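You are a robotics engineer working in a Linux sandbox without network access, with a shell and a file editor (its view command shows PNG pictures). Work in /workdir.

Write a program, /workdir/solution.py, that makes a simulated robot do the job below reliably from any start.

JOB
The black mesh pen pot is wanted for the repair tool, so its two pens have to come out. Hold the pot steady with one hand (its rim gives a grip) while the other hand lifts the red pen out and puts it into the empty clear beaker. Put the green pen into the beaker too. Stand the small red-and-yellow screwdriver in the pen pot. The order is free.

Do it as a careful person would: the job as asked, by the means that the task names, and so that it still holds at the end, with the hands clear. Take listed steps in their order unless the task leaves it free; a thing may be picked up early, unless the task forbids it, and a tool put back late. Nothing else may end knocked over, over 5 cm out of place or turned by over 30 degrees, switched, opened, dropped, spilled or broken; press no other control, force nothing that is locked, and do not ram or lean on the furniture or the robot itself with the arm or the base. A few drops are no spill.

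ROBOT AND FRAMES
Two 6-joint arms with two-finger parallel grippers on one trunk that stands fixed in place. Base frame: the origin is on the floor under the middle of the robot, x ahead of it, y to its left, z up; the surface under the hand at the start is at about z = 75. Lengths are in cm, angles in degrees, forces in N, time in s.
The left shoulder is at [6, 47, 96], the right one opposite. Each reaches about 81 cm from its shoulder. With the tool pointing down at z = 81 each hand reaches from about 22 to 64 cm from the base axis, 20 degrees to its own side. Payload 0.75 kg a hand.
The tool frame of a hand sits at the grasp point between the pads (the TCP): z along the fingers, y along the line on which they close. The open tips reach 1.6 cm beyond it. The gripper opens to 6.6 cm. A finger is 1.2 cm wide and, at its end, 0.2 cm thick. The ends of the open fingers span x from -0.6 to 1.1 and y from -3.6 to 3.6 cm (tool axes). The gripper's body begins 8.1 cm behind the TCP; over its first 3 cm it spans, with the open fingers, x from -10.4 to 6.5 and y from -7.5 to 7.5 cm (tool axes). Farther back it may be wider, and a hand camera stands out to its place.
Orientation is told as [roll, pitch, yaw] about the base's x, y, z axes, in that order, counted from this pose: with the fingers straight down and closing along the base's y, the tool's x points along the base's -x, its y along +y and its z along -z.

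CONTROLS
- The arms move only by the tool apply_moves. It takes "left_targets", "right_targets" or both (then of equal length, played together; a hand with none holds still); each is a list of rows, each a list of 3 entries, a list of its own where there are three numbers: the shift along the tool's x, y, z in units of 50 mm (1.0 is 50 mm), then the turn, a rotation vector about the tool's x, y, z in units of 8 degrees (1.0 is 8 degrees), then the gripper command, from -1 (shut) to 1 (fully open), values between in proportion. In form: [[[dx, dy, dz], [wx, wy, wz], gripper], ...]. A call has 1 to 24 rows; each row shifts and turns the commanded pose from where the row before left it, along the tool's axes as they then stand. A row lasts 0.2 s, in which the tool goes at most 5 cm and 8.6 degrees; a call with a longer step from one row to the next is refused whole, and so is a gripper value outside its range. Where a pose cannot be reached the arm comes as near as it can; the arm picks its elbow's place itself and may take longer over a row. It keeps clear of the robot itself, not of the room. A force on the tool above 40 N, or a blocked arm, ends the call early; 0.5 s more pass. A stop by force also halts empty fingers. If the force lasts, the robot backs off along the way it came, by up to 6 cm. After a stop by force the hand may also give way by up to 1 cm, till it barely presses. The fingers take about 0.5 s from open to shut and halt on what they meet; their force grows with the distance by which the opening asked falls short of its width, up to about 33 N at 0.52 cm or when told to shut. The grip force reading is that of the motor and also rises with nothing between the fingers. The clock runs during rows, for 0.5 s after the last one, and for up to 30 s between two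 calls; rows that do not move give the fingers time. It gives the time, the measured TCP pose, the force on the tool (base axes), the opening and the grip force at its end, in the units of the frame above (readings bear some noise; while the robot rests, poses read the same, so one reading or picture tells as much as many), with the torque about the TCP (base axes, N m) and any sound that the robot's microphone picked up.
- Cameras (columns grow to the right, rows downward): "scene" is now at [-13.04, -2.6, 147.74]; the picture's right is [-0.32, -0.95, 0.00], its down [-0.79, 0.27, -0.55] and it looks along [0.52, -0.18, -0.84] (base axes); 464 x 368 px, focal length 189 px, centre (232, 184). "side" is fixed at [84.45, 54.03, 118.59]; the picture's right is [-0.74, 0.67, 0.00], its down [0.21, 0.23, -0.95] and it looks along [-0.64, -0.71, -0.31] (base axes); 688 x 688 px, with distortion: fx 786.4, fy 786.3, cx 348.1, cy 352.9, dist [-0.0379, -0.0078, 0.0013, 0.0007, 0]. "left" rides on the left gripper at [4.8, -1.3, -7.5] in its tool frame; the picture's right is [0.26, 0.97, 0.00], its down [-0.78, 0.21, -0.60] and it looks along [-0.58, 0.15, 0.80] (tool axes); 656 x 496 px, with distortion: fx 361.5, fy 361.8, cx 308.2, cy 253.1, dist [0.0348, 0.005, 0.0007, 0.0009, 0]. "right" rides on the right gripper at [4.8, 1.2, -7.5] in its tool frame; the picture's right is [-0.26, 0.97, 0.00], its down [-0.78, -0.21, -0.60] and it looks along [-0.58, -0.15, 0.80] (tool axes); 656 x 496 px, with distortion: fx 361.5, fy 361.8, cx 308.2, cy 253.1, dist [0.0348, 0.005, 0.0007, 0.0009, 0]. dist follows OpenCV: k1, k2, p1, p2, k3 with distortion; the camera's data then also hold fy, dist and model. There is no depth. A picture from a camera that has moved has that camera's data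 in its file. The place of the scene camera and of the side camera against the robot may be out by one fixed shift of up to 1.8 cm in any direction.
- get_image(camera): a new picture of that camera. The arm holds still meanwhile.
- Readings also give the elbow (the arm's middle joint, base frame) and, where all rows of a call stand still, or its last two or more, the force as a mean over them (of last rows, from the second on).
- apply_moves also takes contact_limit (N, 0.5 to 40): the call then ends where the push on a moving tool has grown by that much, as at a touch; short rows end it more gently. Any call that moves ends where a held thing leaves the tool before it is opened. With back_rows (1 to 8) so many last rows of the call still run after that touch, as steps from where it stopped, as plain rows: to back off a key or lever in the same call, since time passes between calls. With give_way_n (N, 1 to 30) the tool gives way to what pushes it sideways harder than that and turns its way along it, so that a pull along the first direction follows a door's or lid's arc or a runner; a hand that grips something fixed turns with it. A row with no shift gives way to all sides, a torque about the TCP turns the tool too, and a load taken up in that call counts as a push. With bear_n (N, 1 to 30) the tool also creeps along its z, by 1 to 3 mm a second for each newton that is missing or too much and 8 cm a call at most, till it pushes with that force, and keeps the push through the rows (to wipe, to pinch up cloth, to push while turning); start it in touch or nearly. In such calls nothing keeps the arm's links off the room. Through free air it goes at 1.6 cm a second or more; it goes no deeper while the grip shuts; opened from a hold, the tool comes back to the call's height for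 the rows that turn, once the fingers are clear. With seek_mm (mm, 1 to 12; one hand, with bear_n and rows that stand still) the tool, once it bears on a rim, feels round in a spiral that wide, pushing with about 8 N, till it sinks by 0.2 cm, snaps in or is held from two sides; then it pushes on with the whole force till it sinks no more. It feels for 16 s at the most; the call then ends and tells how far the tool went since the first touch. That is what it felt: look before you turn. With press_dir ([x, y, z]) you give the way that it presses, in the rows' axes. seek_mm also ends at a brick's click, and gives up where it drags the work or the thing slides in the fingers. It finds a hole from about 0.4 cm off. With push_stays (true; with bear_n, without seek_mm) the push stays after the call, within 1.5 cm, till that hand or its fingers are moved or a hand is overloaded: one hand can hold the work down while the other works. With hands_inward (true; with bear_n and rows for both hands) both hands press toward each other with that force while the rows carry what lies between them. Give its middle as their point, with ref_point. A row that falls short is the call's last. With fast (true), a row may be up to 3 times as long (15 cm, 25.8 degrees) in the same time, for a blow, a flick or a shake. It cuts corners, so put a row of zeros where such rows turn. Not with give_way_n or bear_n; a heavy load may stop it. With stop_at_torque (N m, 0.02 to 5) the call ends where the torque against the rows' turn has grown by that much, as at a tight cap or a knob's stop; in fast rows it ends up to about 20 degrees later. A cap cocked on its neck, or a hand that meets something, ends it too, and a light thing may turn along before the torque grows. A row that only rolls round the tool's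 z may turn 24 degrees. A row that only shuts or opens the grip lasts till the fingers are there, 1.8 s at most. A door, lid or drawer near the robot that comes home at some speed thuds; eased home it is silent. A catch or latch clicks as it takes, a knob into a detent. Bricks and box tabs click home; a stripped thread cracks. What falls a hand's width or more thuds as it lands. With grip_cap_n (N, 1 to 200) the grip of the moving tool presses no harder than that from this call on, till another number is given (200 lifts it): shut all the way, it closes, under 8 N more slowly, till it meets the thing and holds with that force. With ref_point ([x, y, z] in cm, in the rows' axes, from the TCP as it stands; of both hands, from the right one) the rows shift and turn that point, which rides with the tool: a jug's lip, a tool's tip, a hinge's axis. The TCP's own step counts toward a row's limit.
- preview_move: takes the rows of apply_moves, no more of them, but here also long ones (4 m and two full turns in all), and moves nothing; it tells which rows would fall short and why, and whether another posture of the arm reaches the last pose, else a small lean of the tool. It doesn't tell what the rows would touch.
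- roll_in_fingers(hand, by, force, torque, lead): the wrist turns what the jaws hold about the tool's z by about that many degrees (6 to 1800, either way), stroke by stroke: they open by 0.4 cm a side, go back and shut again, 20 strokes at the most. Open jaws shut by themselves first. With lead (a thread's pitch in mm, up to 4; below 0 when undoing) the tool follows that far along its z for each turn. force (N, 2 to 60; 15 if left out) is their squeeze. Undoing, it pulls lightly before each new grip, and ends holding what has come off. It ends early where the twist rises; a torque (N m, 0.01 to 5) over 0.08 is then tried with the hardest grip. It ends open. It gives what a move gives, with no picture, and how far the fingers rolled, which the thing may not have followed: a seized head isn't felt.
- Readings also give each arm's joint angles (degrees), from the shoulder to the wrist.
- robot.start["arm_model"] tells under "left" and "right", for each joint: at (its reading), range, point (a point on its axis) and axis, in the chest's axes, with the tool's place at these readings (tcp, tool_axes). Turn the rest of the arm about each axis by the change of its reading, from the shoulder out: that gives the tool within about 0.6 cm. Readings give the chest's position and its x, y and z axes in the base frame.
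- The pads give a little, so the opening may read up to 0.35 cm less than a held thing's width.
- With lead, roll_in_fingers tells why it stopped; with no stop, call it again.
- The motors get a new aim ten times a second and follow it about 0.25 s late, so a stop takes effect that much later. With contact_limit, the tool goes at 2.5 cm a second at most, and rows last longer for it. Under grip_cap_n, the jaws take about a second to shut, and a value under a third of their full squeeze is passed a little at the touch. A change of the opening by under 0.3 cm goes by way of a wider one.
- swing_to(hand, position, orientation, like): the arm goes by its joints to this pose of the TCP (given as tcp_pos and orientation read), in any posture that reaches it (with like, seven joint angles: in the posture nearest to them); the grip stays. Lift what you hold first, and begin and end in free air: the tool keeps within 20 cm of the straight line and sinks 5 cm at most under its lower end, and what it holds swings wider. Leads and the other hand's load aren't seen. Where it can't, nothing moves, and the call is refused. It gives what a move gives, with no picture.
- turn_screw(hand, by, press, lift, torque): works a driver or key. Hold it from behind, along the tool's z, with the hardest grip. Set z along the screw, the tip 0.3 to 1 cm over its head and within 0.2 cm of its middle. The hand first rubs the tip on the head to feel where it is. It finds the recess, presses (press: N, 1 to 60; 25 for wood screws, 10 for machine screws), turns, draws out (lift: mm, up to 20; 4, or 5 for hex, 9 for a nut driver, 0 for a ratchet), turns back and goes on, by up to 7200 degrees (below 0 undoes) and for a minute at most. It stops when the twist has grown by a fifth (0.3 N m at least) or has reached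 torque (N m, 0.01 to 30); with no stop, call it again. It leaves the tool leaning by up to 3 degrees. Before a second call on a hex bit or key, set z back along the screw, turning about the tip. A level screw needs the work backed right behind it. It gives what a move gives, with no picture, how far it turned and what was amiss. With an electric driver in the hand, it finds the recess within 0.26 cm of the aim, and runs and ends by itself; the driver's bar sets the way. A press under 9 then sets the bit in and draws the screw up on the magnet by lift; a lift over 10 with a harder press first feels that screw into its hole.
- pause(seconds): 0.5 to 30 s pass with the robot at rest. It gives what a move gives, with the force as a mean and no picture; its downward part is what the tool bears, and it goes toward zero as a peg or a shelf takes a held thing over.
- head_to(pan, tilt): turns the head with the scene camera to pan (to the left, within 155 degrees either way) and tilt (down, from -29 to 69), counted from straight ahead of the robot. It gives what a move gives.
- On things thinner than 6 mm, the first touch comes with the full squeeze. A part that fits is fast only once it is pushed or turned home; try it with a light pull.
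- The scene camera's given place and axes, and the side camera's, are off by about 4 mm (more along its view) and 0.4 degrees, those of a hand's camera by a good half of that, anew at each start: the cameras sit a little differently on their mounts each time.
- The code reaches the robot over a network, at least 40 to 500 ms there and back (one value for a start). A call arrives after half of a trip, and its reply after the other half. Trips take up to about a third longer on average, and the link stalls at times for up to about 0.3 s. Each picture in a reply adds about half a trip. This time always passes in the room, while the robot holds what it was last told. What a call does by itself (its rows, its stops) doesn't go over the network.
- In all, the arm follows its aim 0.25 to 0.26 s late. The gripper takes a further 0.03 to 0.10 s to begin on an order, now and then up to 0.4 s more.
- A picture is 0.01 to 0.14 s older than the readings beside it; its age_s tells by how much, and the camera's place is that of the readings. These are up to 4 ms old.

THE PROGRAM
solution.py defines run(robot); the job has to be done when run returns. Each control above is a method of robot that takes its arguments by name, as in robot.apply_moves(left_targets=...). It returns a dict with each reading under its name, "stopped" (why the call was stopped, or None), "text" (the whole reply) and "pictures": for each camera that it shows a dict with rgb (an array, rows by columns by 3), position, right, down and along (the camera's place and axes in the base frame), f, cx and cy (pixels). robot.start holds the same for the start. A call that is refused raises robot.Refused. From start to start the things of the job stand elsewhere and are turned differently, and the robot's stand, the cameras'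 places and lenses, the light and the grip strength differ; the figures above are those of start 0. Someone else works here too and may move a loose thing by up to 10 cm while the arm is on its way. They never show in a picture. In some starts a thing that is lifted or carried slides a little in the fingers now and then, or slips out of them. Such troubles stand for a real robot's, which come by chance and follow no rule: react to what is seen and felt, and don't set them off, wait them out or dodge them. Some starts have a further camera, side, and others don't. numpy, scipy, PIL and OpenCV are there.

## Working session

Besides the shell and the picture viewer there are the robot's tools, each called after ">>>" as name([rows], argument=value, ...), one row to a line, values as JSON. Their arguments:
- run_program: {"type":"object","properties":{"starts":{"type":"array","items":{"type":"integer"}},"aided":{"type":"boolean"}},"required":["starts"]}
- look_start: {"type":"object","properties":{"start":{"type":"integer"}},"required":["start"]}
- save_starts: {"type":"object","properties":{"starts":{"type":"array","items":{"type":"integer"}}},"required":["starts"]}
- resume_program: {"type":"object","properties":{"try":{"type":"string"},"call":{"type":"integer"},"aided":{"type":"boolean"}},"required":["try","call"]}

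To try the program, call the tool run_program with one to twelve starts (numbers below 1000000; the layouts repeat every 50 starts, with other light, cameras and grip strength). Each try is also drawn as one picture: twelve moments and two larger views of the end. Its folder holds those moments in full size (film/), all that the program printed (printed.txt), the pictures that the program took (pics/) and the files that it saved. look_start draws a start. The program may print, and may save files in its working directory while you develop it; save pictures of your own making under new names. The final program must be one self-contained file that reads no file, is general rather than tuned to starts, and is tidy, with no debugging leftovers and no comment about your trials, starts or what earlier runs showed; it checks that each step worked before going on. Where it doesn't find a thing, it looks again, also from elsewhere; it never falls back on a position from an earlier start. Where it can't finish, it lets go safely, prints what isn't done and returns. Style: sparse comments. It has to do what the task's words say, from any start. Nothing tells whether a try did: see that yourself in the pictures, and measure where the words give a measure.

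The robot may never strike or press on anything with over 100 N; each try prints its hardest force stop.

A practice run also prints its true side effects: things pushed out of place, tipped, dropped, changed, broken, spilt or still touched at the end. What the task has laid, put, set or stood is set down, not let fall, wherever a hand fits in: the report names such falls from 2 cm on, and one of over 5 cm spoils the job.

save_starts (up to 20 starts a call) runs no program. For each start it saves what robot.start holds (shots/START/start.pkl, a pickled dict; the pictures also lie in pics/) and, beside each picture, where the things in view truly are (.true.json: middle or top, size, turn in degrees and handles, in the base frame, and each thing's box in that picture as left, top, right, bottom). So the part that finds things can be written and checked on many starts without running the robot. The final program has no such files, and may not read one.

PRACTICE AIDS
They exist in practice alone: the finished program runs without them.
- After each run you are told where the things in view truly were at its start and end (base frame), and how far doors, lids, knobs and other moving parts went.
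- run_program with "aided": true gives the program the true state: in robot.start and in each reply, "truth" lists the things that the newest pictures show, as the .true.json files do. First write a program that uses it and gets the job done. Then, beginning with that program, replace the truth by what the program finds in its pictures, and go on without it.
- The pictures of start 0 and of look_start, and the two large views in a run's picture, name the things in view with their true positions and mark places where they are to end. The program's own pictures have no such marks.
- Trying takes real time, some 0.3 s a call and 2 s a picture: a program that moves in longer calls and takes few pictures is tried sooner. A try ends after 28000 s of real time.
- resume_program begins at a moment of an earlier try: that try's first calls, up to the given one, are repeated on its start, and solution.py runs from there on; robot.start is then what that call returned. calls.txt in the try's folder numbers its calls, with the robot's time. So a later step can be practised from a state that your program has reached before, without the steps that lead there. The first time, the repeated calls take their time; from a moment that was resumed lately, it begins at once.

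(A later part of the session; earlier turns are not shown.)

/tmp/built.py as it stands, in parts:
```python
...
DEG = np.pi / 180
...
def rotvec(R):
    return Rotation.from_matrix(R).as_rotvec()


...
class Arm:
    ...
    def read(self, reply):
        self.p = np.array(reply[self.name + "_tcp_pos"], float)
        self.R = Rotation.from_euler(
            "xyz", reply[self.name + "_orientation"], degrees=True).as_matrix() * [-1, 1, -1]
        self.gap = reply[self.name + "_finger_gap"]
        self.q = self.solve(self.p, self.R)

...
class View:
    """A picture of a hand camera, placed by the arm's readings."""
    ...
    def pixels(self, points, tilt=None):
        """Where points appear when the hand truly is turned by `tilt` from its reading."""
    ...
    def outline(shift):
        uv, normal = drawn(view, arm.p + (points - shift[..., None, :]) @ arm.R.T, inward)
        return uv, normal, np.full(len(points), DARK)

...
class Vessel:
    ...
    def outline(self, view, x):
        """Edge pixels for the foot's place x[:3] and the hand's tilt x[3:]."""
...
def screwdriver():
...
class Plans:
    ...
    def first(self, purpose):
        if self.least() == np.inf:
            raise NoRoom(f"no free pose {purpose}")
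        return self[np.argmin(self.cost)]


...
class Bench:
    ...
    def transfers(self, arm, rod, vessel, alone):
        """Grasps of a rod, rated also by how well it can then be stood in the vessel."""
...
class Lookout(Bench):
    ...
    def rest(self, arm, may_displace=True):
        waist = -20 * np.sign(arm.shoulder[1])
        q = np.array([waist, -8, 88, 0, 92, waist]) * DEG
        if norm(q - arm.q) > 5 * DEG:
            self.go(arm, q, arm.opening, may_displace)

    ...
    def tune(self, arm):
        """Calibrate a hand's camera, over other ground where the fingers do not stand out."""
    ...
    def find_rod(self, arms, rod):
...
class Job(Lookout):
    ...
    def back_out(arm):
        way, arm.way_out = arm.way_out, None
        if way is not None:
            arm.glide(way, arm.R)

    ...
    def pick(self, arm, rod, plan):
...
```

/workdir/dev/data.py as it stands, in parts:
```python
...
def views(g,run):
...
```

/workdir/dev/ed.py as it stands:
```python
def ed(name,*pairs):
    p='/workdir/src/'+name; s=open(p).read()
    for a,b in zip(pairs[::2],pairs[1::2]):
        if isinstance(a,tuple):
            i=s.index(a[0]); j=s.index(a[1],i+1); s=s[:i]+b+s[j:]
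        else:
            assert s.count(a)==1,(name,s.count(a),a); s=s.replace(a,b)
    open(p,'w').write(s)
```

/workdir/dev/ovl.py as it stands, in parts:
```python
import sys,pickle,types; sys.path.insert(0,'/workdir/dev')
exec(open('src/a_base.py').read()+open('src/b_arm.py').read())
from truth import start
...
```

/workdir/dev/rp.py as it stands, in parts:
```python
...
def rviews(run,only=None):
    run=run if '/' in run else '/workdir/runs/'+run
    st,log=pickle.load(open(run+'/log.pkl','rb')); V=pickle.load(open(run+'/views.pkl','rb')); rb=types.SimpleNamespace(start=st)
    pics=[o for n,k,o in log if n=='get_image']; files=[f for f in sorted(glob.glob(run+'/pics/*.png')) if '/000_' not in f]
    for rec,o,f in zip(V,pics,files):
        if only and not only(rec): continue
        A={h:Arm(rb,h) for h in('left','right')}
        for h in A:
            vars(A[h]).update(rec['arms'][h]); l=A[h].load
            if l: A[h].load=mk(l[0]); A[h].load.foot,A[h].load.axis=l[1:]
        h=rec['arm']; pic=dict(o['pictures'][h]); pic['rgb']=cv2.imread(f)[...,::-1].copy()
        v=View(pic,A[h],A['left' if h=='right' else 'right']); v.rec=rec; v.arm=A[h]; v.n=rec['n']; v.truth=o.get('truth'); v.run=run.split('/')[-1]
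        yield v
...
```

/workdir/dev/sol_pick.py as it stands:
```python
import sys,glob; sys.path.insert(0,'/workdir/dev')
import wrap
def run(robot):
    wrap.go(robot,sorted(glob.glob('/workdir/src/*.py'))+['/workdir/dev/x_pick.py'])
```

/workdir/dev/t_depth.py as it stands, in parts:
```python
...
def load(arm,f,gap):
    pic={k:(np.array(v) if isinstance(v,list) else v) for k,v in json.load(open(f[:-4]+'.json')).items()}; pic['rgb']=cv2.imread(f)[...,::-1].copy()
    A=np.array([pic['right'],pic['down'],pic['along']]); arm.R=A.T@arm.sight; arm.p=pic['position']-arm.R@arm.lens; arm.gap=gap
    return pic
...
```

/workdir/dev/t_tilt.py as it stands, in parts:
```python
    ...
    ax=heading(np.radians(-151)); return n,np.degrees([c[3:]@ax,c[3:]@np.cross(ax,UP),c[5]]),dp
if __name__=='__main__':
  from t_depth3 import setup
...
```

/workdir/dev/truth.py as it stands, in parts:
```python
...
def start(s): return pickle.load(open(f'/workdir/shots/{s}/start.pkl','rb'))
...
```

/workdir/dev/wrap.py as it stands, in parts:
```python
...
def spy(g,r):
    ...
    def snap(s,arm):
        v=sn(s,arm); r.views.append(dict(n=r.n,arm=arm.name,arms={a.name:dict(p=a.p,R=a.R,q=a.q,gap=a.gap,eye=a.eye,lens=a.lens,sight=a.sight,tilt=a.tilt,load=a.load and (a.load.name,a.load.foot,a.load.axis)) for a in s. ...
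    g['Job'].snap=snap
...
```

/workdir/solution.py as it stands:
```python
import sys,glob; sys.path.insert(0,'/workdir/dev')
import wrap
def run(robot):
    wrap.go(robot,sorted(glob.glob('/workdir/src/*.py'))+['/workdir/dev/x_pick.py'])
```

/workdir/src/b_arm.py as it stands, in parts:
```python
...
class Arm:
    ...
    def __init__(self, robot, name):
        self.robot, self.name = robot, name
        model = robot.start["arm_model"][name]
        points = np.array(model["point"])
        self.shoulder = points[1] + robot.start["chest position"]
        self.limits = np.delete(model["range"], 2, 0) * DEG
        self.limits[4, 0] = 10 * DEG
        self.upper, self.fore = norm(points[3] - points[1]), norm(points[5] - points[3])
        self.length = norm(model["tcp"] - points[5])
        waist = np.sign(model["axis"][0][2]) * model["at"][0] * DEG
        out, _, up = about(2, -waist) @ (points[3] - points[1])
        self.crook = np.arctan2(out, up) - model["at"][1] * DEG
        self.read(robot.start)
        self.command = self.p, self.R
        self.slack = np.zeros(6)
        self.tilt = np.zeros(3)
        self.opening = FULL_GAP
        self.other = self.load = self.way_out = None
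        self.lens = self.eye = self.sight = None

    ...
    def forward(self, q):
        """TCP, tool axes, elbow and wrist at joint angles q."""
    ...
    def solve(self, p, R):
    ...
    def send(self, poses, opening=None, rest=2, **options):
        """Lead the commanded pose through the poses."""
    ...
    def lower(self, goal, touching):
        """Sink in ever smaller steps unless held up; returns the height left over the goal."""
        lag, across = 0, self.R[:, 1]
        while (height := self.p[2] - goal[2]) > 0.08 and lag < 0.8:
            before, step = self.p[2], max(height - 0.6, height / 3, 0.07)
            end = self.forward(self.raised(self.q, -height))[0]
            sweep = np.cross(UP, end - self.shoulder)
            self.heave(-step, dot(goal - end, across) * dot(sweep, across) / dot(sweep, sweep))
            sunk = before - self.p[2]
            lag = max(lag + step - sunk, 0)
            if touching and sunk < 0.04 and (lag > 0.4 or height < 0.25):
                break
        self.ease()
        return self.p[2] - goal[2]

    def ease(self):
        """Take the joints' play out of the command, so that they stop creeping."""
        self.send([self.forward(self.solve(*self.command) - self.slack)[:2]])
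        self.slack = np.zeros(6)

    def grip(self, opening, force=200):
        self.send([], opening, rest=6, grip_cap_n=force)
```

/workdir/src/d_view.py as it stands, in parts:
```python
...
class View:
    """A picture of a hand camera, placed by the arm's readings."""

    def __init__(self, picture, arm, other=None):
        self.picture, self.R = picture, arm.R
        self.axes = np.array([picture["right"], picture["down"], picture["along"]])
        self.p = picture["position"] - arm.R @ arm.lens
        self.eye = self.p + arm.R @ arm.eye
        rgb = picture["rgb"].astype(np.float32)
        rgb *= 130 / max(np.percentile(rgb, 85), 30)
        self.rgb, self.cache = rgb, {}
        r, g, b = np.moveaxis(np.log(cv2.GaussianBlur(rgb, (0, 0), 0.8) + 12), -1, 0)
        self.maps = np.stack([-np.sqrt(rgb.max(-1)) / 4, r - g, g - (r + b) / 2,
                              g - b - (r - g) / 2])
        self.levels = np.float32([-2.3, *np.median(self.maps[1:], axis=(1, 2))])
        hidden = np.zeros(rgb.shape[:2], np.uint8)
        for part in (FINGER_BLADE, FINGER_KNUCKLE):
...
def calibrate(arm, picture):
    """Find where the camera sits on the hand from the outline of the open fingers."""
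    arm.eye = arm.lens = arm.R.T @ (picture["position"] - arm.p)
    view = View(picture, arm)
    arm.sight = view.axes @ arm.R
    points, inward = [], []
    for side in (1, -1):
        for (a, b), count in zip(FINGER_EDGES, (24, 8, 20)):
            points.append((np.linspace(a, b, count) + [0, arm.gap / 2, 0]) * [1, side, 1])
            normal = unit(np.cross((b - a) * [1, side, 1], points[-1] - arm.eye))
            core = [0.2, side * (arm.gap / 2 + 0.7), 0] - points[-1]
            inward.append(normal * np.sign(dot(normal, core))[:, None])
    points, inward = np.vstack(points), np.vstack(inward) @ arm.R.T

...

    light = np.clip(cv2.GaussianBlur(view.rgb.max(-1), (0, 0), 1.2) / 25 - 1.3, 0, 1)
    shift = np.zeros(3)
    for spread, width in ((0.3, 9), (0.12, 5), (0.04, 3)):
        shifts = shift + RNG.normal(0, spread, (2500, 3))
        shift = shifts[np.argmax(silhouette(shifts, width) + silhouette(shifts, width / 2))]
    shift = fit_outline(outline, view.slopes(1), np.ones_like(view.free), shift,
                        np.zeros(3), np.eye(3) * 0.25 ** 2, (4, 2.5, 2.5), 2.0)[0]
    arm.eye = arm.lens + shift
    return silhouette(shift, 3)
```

View /tmp/a.png

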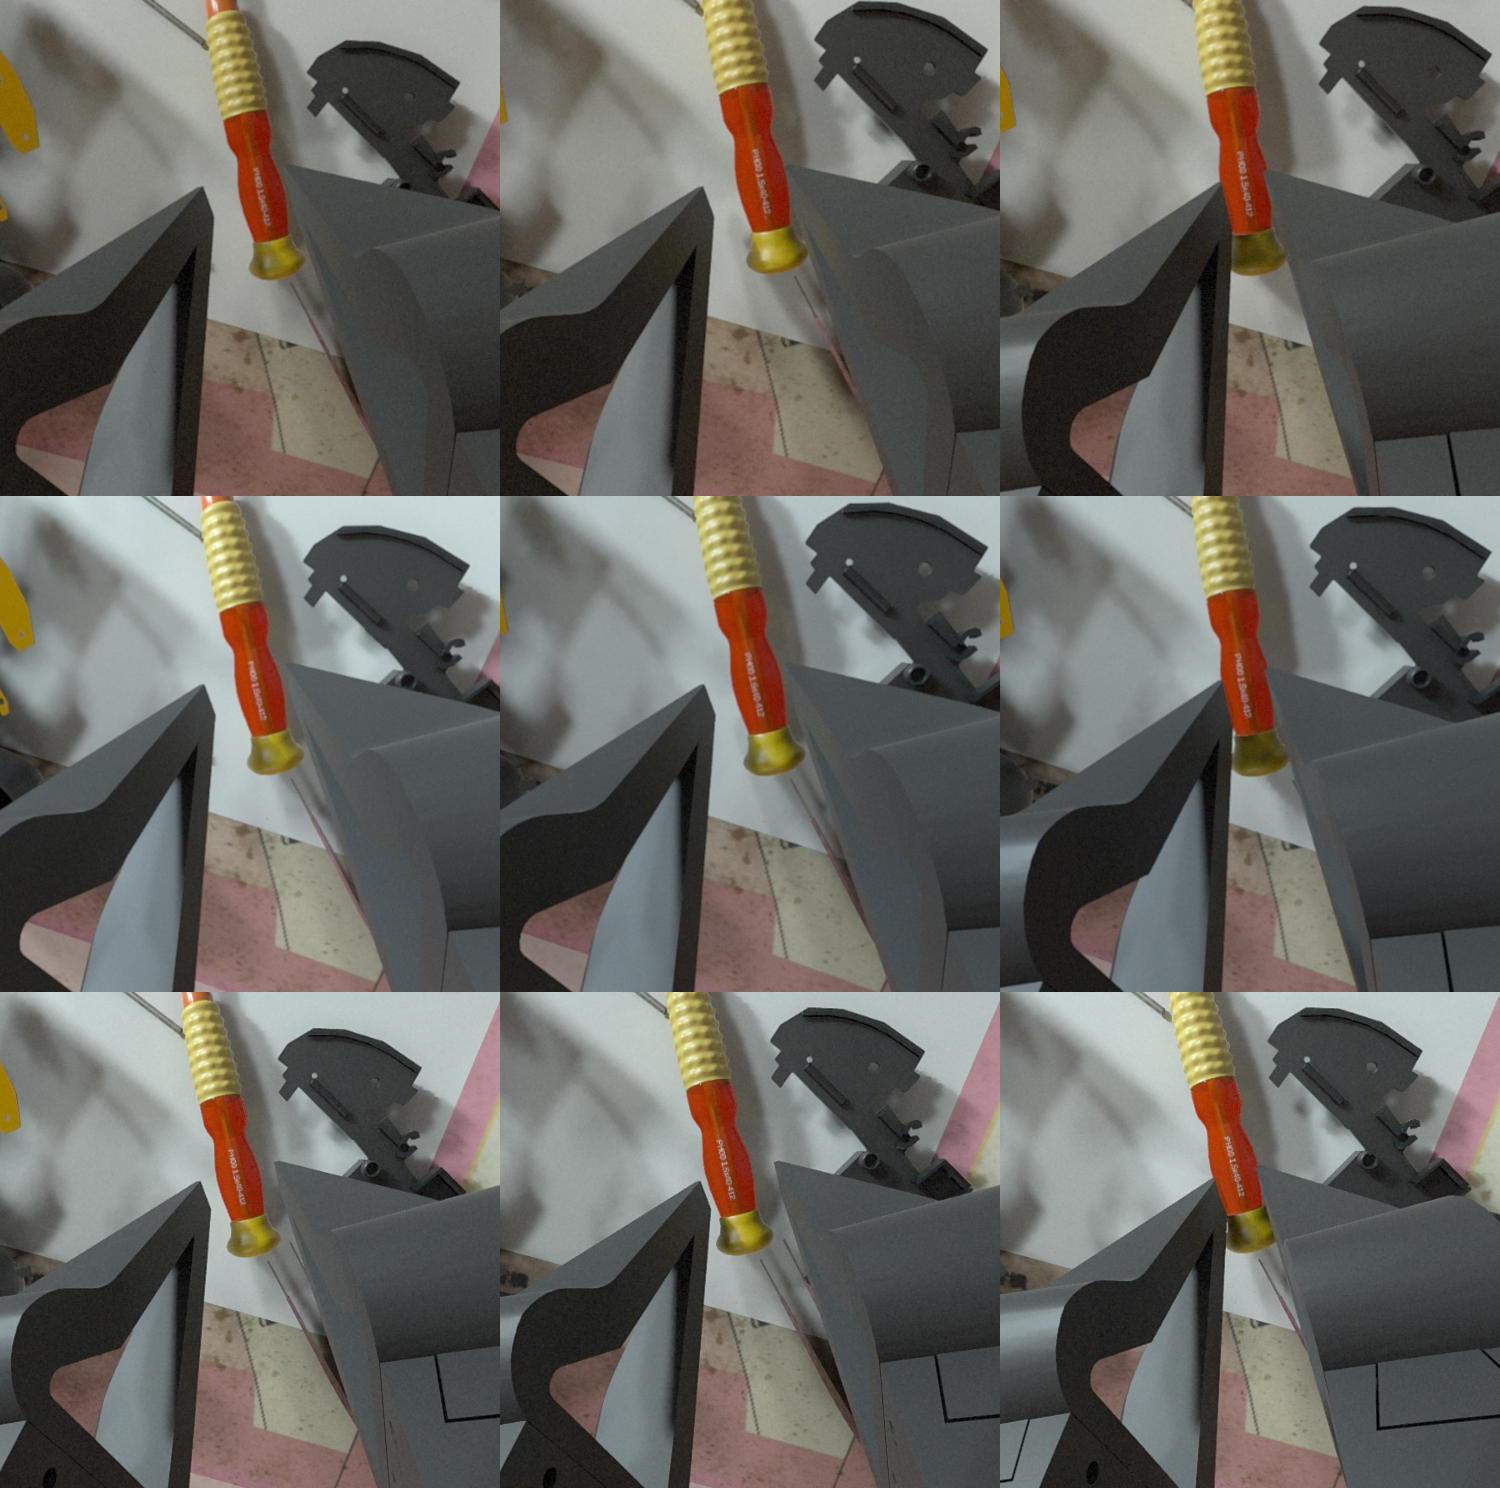

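```bash
cd /workdir/dev && cat > t_lat.py <<'E'
from rp import *
import json
def views2(run,only):
    run='/workdir/runs/'+run
    st,log=pickle.load(open(run+'/log.pkl','rb')); V=pickle.load(open(run+'/views.pkl','rb')); rb=types.SimpleNamespace(start=st)
    pics=[o for n,k,o in log if n=='get_image']; files=[f for f in sorted(glob.glob(run+'/pics/*.png')) if '/000_' not in f]
    P=np.array([json.load(open(f[:-3]+'json'))['position'] for f in files]); at=0
    for rec,o in zip(V,pics):
        h=rec['arm']; pic=dict(o['pictures'][h])
        k=at+np.argmax(norm(P[at:]-pic['position'],axis=1)<0.012); at=k+1
        if not only(rec): continue
        A={h:Arm(rb,h) for h in('left','right')}
        for hh in A: vars(A[hh]).update(rec['arms'][hh]); A[hh].load=None
        pic['rgb']=cv2.imread(files[k])[...,::-1].copy()
        v=View(pic,A[h],None); v.rec=rec; v.arm=A[h]; v.n=rec['n']; v.truth=o.get('truth'); v.st=st
        yield v
if __name__=='__main__':
  ims=[]
  for run in ('057_start104','057_start211','057_start262','057_start19'):
    n0=int([l for l in open('/workdir/runs/'+run+'/printed.txt') if 'pv' in l][0].split()[0])
    v=list(views2(run,lambda r:r['n']<n0))[-1]
    im=(255*(v.picture['rgb'][...,::-1]/255.)**.6).astype(np.uint8); S=3; o=np.array([200,90])
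    im=cv2.resize(im[90:330,200:440],None,fx=S,fy=S,interpolation=cv2.INTER_CUBIC)
    def dr(uv,c):
        for u in uv.reshape(-1,2): cv2.circle(im,np.round((u+.5-o)*S).astype(int).tolist(),1,c,-1)
    rod=screwdriver(); x=v.rec['fits'][-1][1]; dr(rod.outline(v,x,np.zeros(3))[0],(255,255,0)); rod.put(x,None)
    for side in (1,-1):
        for a,b in FINGER_EDGES: dr(v.pixels(v.p+((np.linspace(a,b,20)+[0,v.arm.gap/2,0])*[1,side,1])@v.R.T),(0,255,0))
    dr(v.pixels(v.p+v.R@PINCH),(0,255,255))
    print(run,'eye-lens',(v.arm.eye-v.arm.lens).round(2),'rod in tool',((rod.at(9.6)-v.p)@v.R).round(2),'axis',(rod.axis@v.R).round(3),'p diff',(v.p-v.arm.p).round(2))
    ims.append(im)
  cv2.imwrite('/tmp/a.png',np.vstack([np.hstack(ims[:2]),np.hstack(ims[2:])]))
E
python t_lat.py
```

```text
057_start104 eye-lens [-0.15 -0.26  0.31] rod in tool [-0.6   0.31  2.61] axis [-0.92 -0.01 -0.4 ] p diff [-0.26  0.28 -0.02]
057_start211 eye-lens [-0.1  -0.21  0.26] rod in tool [-0.38  0.29  2.48] axis [-0.92  0.01 -0.39] p diff [-0.28  0.2  -0.02]
057_start262 eye-lens [ 0.24  0.34 -0.47] rod in tool [-0.02 -0.13  2.51] axis [-0.91 -0.   -0.41] p diff [-0.1  -0.25 -0.03]
057_start19 eye-lens [ 0.05 -0.08  0.04] rod in tool [-0.39  0.36  2.84] axis [-0.91 -0.   -0.41] p diff [-0.33  0.06 -0.08]
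```

View /tmp/a.png

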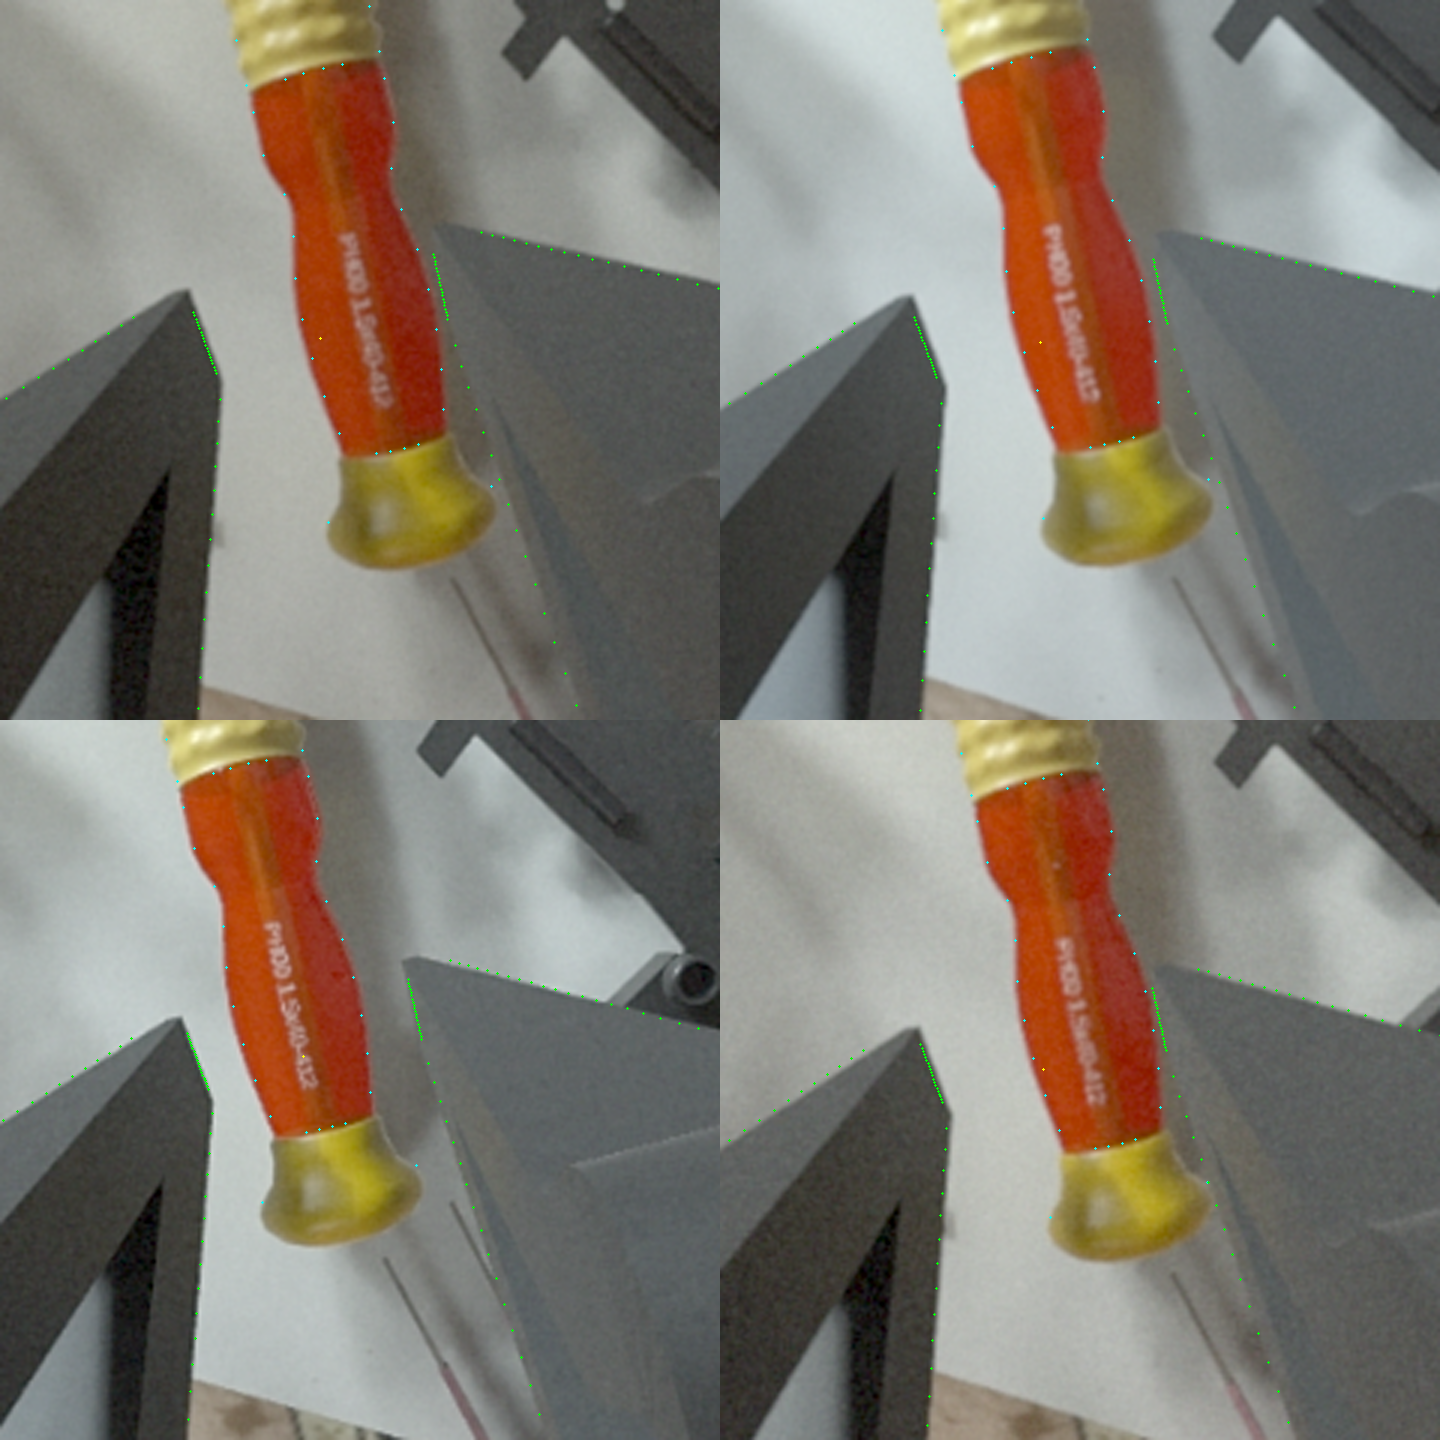

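```bash
cd /workdir/dev && cat > t_pd.py <<'E'
from rp import *
np.set_printoptions(precision=2,suppress=True,linewidth=200)
for run in ('057_start104','057_start262'):
    st,log=pickle.load(open('/workdir/runs/'+run+'/log.pkl','rb')); rb=types.SimpleNamespace(start=st)
    a=Arm(rb,'right'); pic=st['pictures']['right']; lens=a.R.T@(pic['position']-a.p); print(run,'lens',lens)
    ax=lambda pic:np.array([pic['right'],pic['down'],pic['along']]); S=ax(pic)@a.R
    for i,(n,k,o) in enumerate(log[:66]):
        if n=='apply_moves': a.read(o); last=o
        if n=='get_image':
            pic=o['pictures']['right']; d=pic['position']-a.p-a.R@lens
            print(i+1,'world',d,'tool',d@a.R,'rot',rotvec(ax(pic).T@S@a.R.T)/DEG, [k for k in o if k not in('truth','pictures')] if i<2 else '')
E
python t_pd.py
```

```text
057_start104 lens [ 4.84  1.45 -7.42]
2 world [-0.06 -0.03 -0.02] tool [ 0.06 -0.03  0.  ] rot [ 0.   -0.03 -0.03] ['stopped', 'taken']
4 world [-0.19 -0.03 -0.1 ] tool [ 0.12 -0.17  0.06] rot [ 0.05 -0.02  0.02] 
8 world [-0.25  0.3  -0.04] tool [-0.1  -0.38  0.  ] rot [-0.08 -0.24 -0.08] 
10 world [-0.26  0.28 -0.01] tool [-0.11 -0.37 -0.04] rot [-0.12 -0.16 -0.09] 
12 world [-0.26  0.28 -0.05] tool [-0.12 -0.36 -0.  ] rot [-0.12 -0.26 -0.03] 
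14 world [-0.27  0.3  -0.03] tool [-0.11 -0.39 -0.02] rot [-0.07 -0.2  -0.07] 
18 world [-0.26  0.28 -0.02] tool [-0.11 -0.37 -0.02] rot [-0.07 -0.16 -0.06] 
31 world [-0.29  0.3  -0.06] tool [-0.14 -0.4   0.01] rot [-0.06 -0.2  -0.02] 
33 world [-0.24  0.3  -0.02] tool [-0.1  -0.37 -0.02] rot [-0.15 -0.15 -0.05] 
35 world [-0.22  0.31 -0.05] tool [-0.1  -0.37  0.  ] rot [-0.09 -0.21 -0.04] 
37 world [-0.26  0.32 -0.04] tool [-0.12 -0.4  -0.01] rot [-0.12 -0.21 -0.05] 
40 world [-0.26  0.29 -0.05] tool [-0.15 -0.36 -0.  ] rot [-0.13 -0.21 -0.08] 
55 world [ 0.05 -0.01  0.03] tool [-0.05 -0.03 -0.01] rot [-0.01  0.    0.04] 
57 world [-0.01  0.01  0.02] tool [-0.    0.01 -0.02] rot [-0.04 -0.06 -0.  ] 
59 world [0.01 0.01 0.04] tool [-0.03  0.01 -0.03] rot [-0.02  0.04  0.04] 
61 world [0.01 0.01 0.04] tool [-0.03  0.   -0.03] rot [0.03 0.02 0.06] 
64 world [ 0.02 -0.02  0.02] tool [-0.02 -0.02 -0.01] rot [-0.02  0.01  0.02] 
057_start262 lens [ 4.83  1.13 -7.43]
2 world [-0.06 -0.02  0.03] tool [ 0.06 -0.   -0.05] rot [ 0.   -0.07 -0.06] ['stopped', 'taken']
4 world [ 0.02 -0.1   0.06] tool [-0.07 -0.04 -0.09] rot [-0.04  0.   -0.08] 
8 world [-0.1  -0.31 -0.01] tool [-0.21  0.23 -0.08] rot [-0.04  0.07 -0.06] 
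10 world [-0.1  -0.3  -0.05] tool [-0.22  0.23 -0.04] rot [-0.01  0.06 -0.01] 
12 world [-0.09 -0.27 -0.02] tool [-0.19  0.2  -0.07] rot [-0.04  0.01 -0.03] 
14 world [-0.12 -0.28 -0.03] tool [-0.22  0.2  -0.07] rot [-0.03  0.07 -0.06] 
18 world [-0.1  -0.25 -0.03] tool [-0.2   0.18 -0.05] rot [-0.04  0.06 -0.04] 
35 world [-0.11 -0.29 -0.03] tool [-0.22  0.22 -0.07] rot [-0.05  0.07 -0.04] 
37 world [-0.08 -0.29 -0.02] tool [-0.2   0.21 -0.07] rot [-0.03  0.09 -0.02] 
39 world [-0.09 -0.31 -0.02] tool [-0.22  0.22 -0.07] rot [-0.1   0.06 -0.07] 
42 world [-0.12 -0.3  -0.04] tool [-0.25  0.21 -0.06] rot [-0.07  0.04 -0.03] 
58 world [-0.13 -0.03  0.  ] tool [ 0.12  0.04 -0.05] rot [ 0.05 -0.01 -0.05] 
60 world [-0.13 -0.01  0.05] tool [ 0.09  0.06 -0.09] rot [ 0.04 -0.   -0.04] 
62 world [-0.09 -0.01  0.01] tool [ 0.07  0.03 -0.04] rot [0.02 0.01 0.02] 
64 world [-0.13 -0.02  0.02] tool [ 0.11  0.05 -0.06] rot [-0.01 -0.   -0.07] 
66 world [-0.12  0.    0.01] tool [ 0.09  0.06 -0.05] rot [ 0.05 -0.04  0.02] 
```

```bash
cd /workdir/dev && grep -n "lens\|\.sight" ../src/*.py && python - <<'E'
from ed import ed
ed('d_view.py','''    """A picture of a hand camera, placed by the arm's readings."""

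    def __init__(self, picture, arm, other=None):
        self.picture, self.R = picture, arm.R
        self.axes = np.array([picture["right"], picture["down"], picture["along"]])
        self.p = picture["position"] - arm.R @ arm.lens
        self.eye = self.p + arm.R @ arm.eye
''','''    """A picture of a hand camera, placed by the readings of the hand that carries it."""

    def __init__(self, picture, arm, other=None):
        self.picture, self.p, self.R = picture, arm.p, arm.R
        self.eye, self.axes = arm.p + arm.R @ arm.eye, arm.sight @ arm.R.T
''','''    arm.eye = arm.lens = arm.R.T @ (picture["position"] - arm.p)
    view = View(picture, arm)
    arm.sight = view.axes @ arm.R
''','''    arm.eye = arm.R.T @ (picture["position"] - arm.p)
    arm.sight = np.array([picture["right"], picture["down"], picture["along"]]) @ arm.R
    view = View(picture, arm)
''','arm.eye = arm.lens + shift','arm.eye = arm.eye + shift')
ed('b_arm.py','self.lens = self.eye = self.sight = None','self.eye = self.sight = None','''        self.ease()
''','','''    def ease(self):
        """Take the joints' play out of the command, so that they stop creeping."""
        self.send([self.forward(self.solve(*self.command) - self.slack)[:2]])
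        self.slack = np.zeros(6)

''','')
E
sed -i 's/lens=a.lens,//' wrap.py; grep -n "lens" ../src/*.py
cat > x_pick.py <<'E'
def run(robot):
    j=Job(robot); arm,rod=j.right,j.driver
    j.tune(arm)
    def things(T): return T['things'] if isinstance(T,dict) and 'things' in T else T if isinstance(T,list) else [x for w in T.values() for x in w]
    for v,n in zip(j.vessels,('pen pot','beaker')):
        x=[x for x in things(robot.start['truth']) if n in x['name']][0]
        v.foot=np.r_[(x.get('centre') or x['top'])[:2],75.]
    j.find_rod([arm],rod); j.rest(j.left)
    so=j.sink_onto; lo=arm.lower; H=[]
    def lower(*a,**k): H.append(lo(*a,**k)); return H[-1]
    arm.lower=lower; prev={}
    now={}
    def sd(): return np.r_[now['swivel cap']['centre'][:2],now['red screwdriver']['yaw']]
    def moved(cams=('right',)):
        out=[]
        for cam in cams:
            for x in things(robot._r.get_image(camera=cam)['truth']):
                now[x['name']]=x
                if any(w in x['name'] for w in('trigg','dome','button','frame','pin')) and 'centre' in x:
                    v=np.r_[x['centre'],x['yaw'],x['tilt']]; k=x['name'],round(x['size'][0],1); d=v-prev.get(k,v); prev[k]=v
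                    if (norm(d[:3])>.15 or abs(d[3:]).max()>2) and norm(d[:3])<4: out.append('%s %.1f/%d/%d'%(x['name'].split()[-1][:4],norm(d[:3]),d[3],d[4]))
        return out
    hv=arm.heave
    def sink(*a):
        H.clear(); so(*a); m0=moved(); c=sd(); lat=(arm.p-a[1].p)@[-.485,.875,0]
        def heave(h):
            arm.heave=hv; g=arm.gap; e=arm.p[2]-a[1].p[2]; m=moved(); d=sd()-c; hv(h); m2=moved()
            print('pv%.0f'%(a[1].pivot/DEG),*['%.2f'%h for h in H],'e%.2f lat%.2f g%.2f cap%+.2f y%+d'%(e,lat,g,d[:2]@[-.485,.875],d[2]),*m0,'|',*m,'|',*m2)
        arm.heave=heave
    j.sink_onto=sink; moved()
    for k in range(3):
        try: j.pick(arm,rod,j.transfers(arm,rod,j.pot,True).first('x')); break
        except Trouble as t: print(t); j.back_out(arm)
    j.back_out(arm)
E
cp sol_pick.py ../solution.py
```

```text
../src/b_arm.py:61:        self.lens = self.eye = self.sight = None
../src/d_view.py:26:        self.p = picture["position"] - arm.R @ arm.lens
../src/d_view.py:145:    arm.eye = arm.lens = arm.R.T @ (picture["position"] - arm.p)
../src/d_view.py:147:    arm.sight = view.axes @ arm.R
../src/d_view.py:172:    arm.eye = arm.lens + shift
../src/g_plan.py:138:        sight = np.c_[RNG.uniform(-0.1, 0.1, n), np.full(n, row), np.ones(n)] @ arm.sight
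../src/g_plan.py:210:        _, down, along = arm.sight @ sight.T
```

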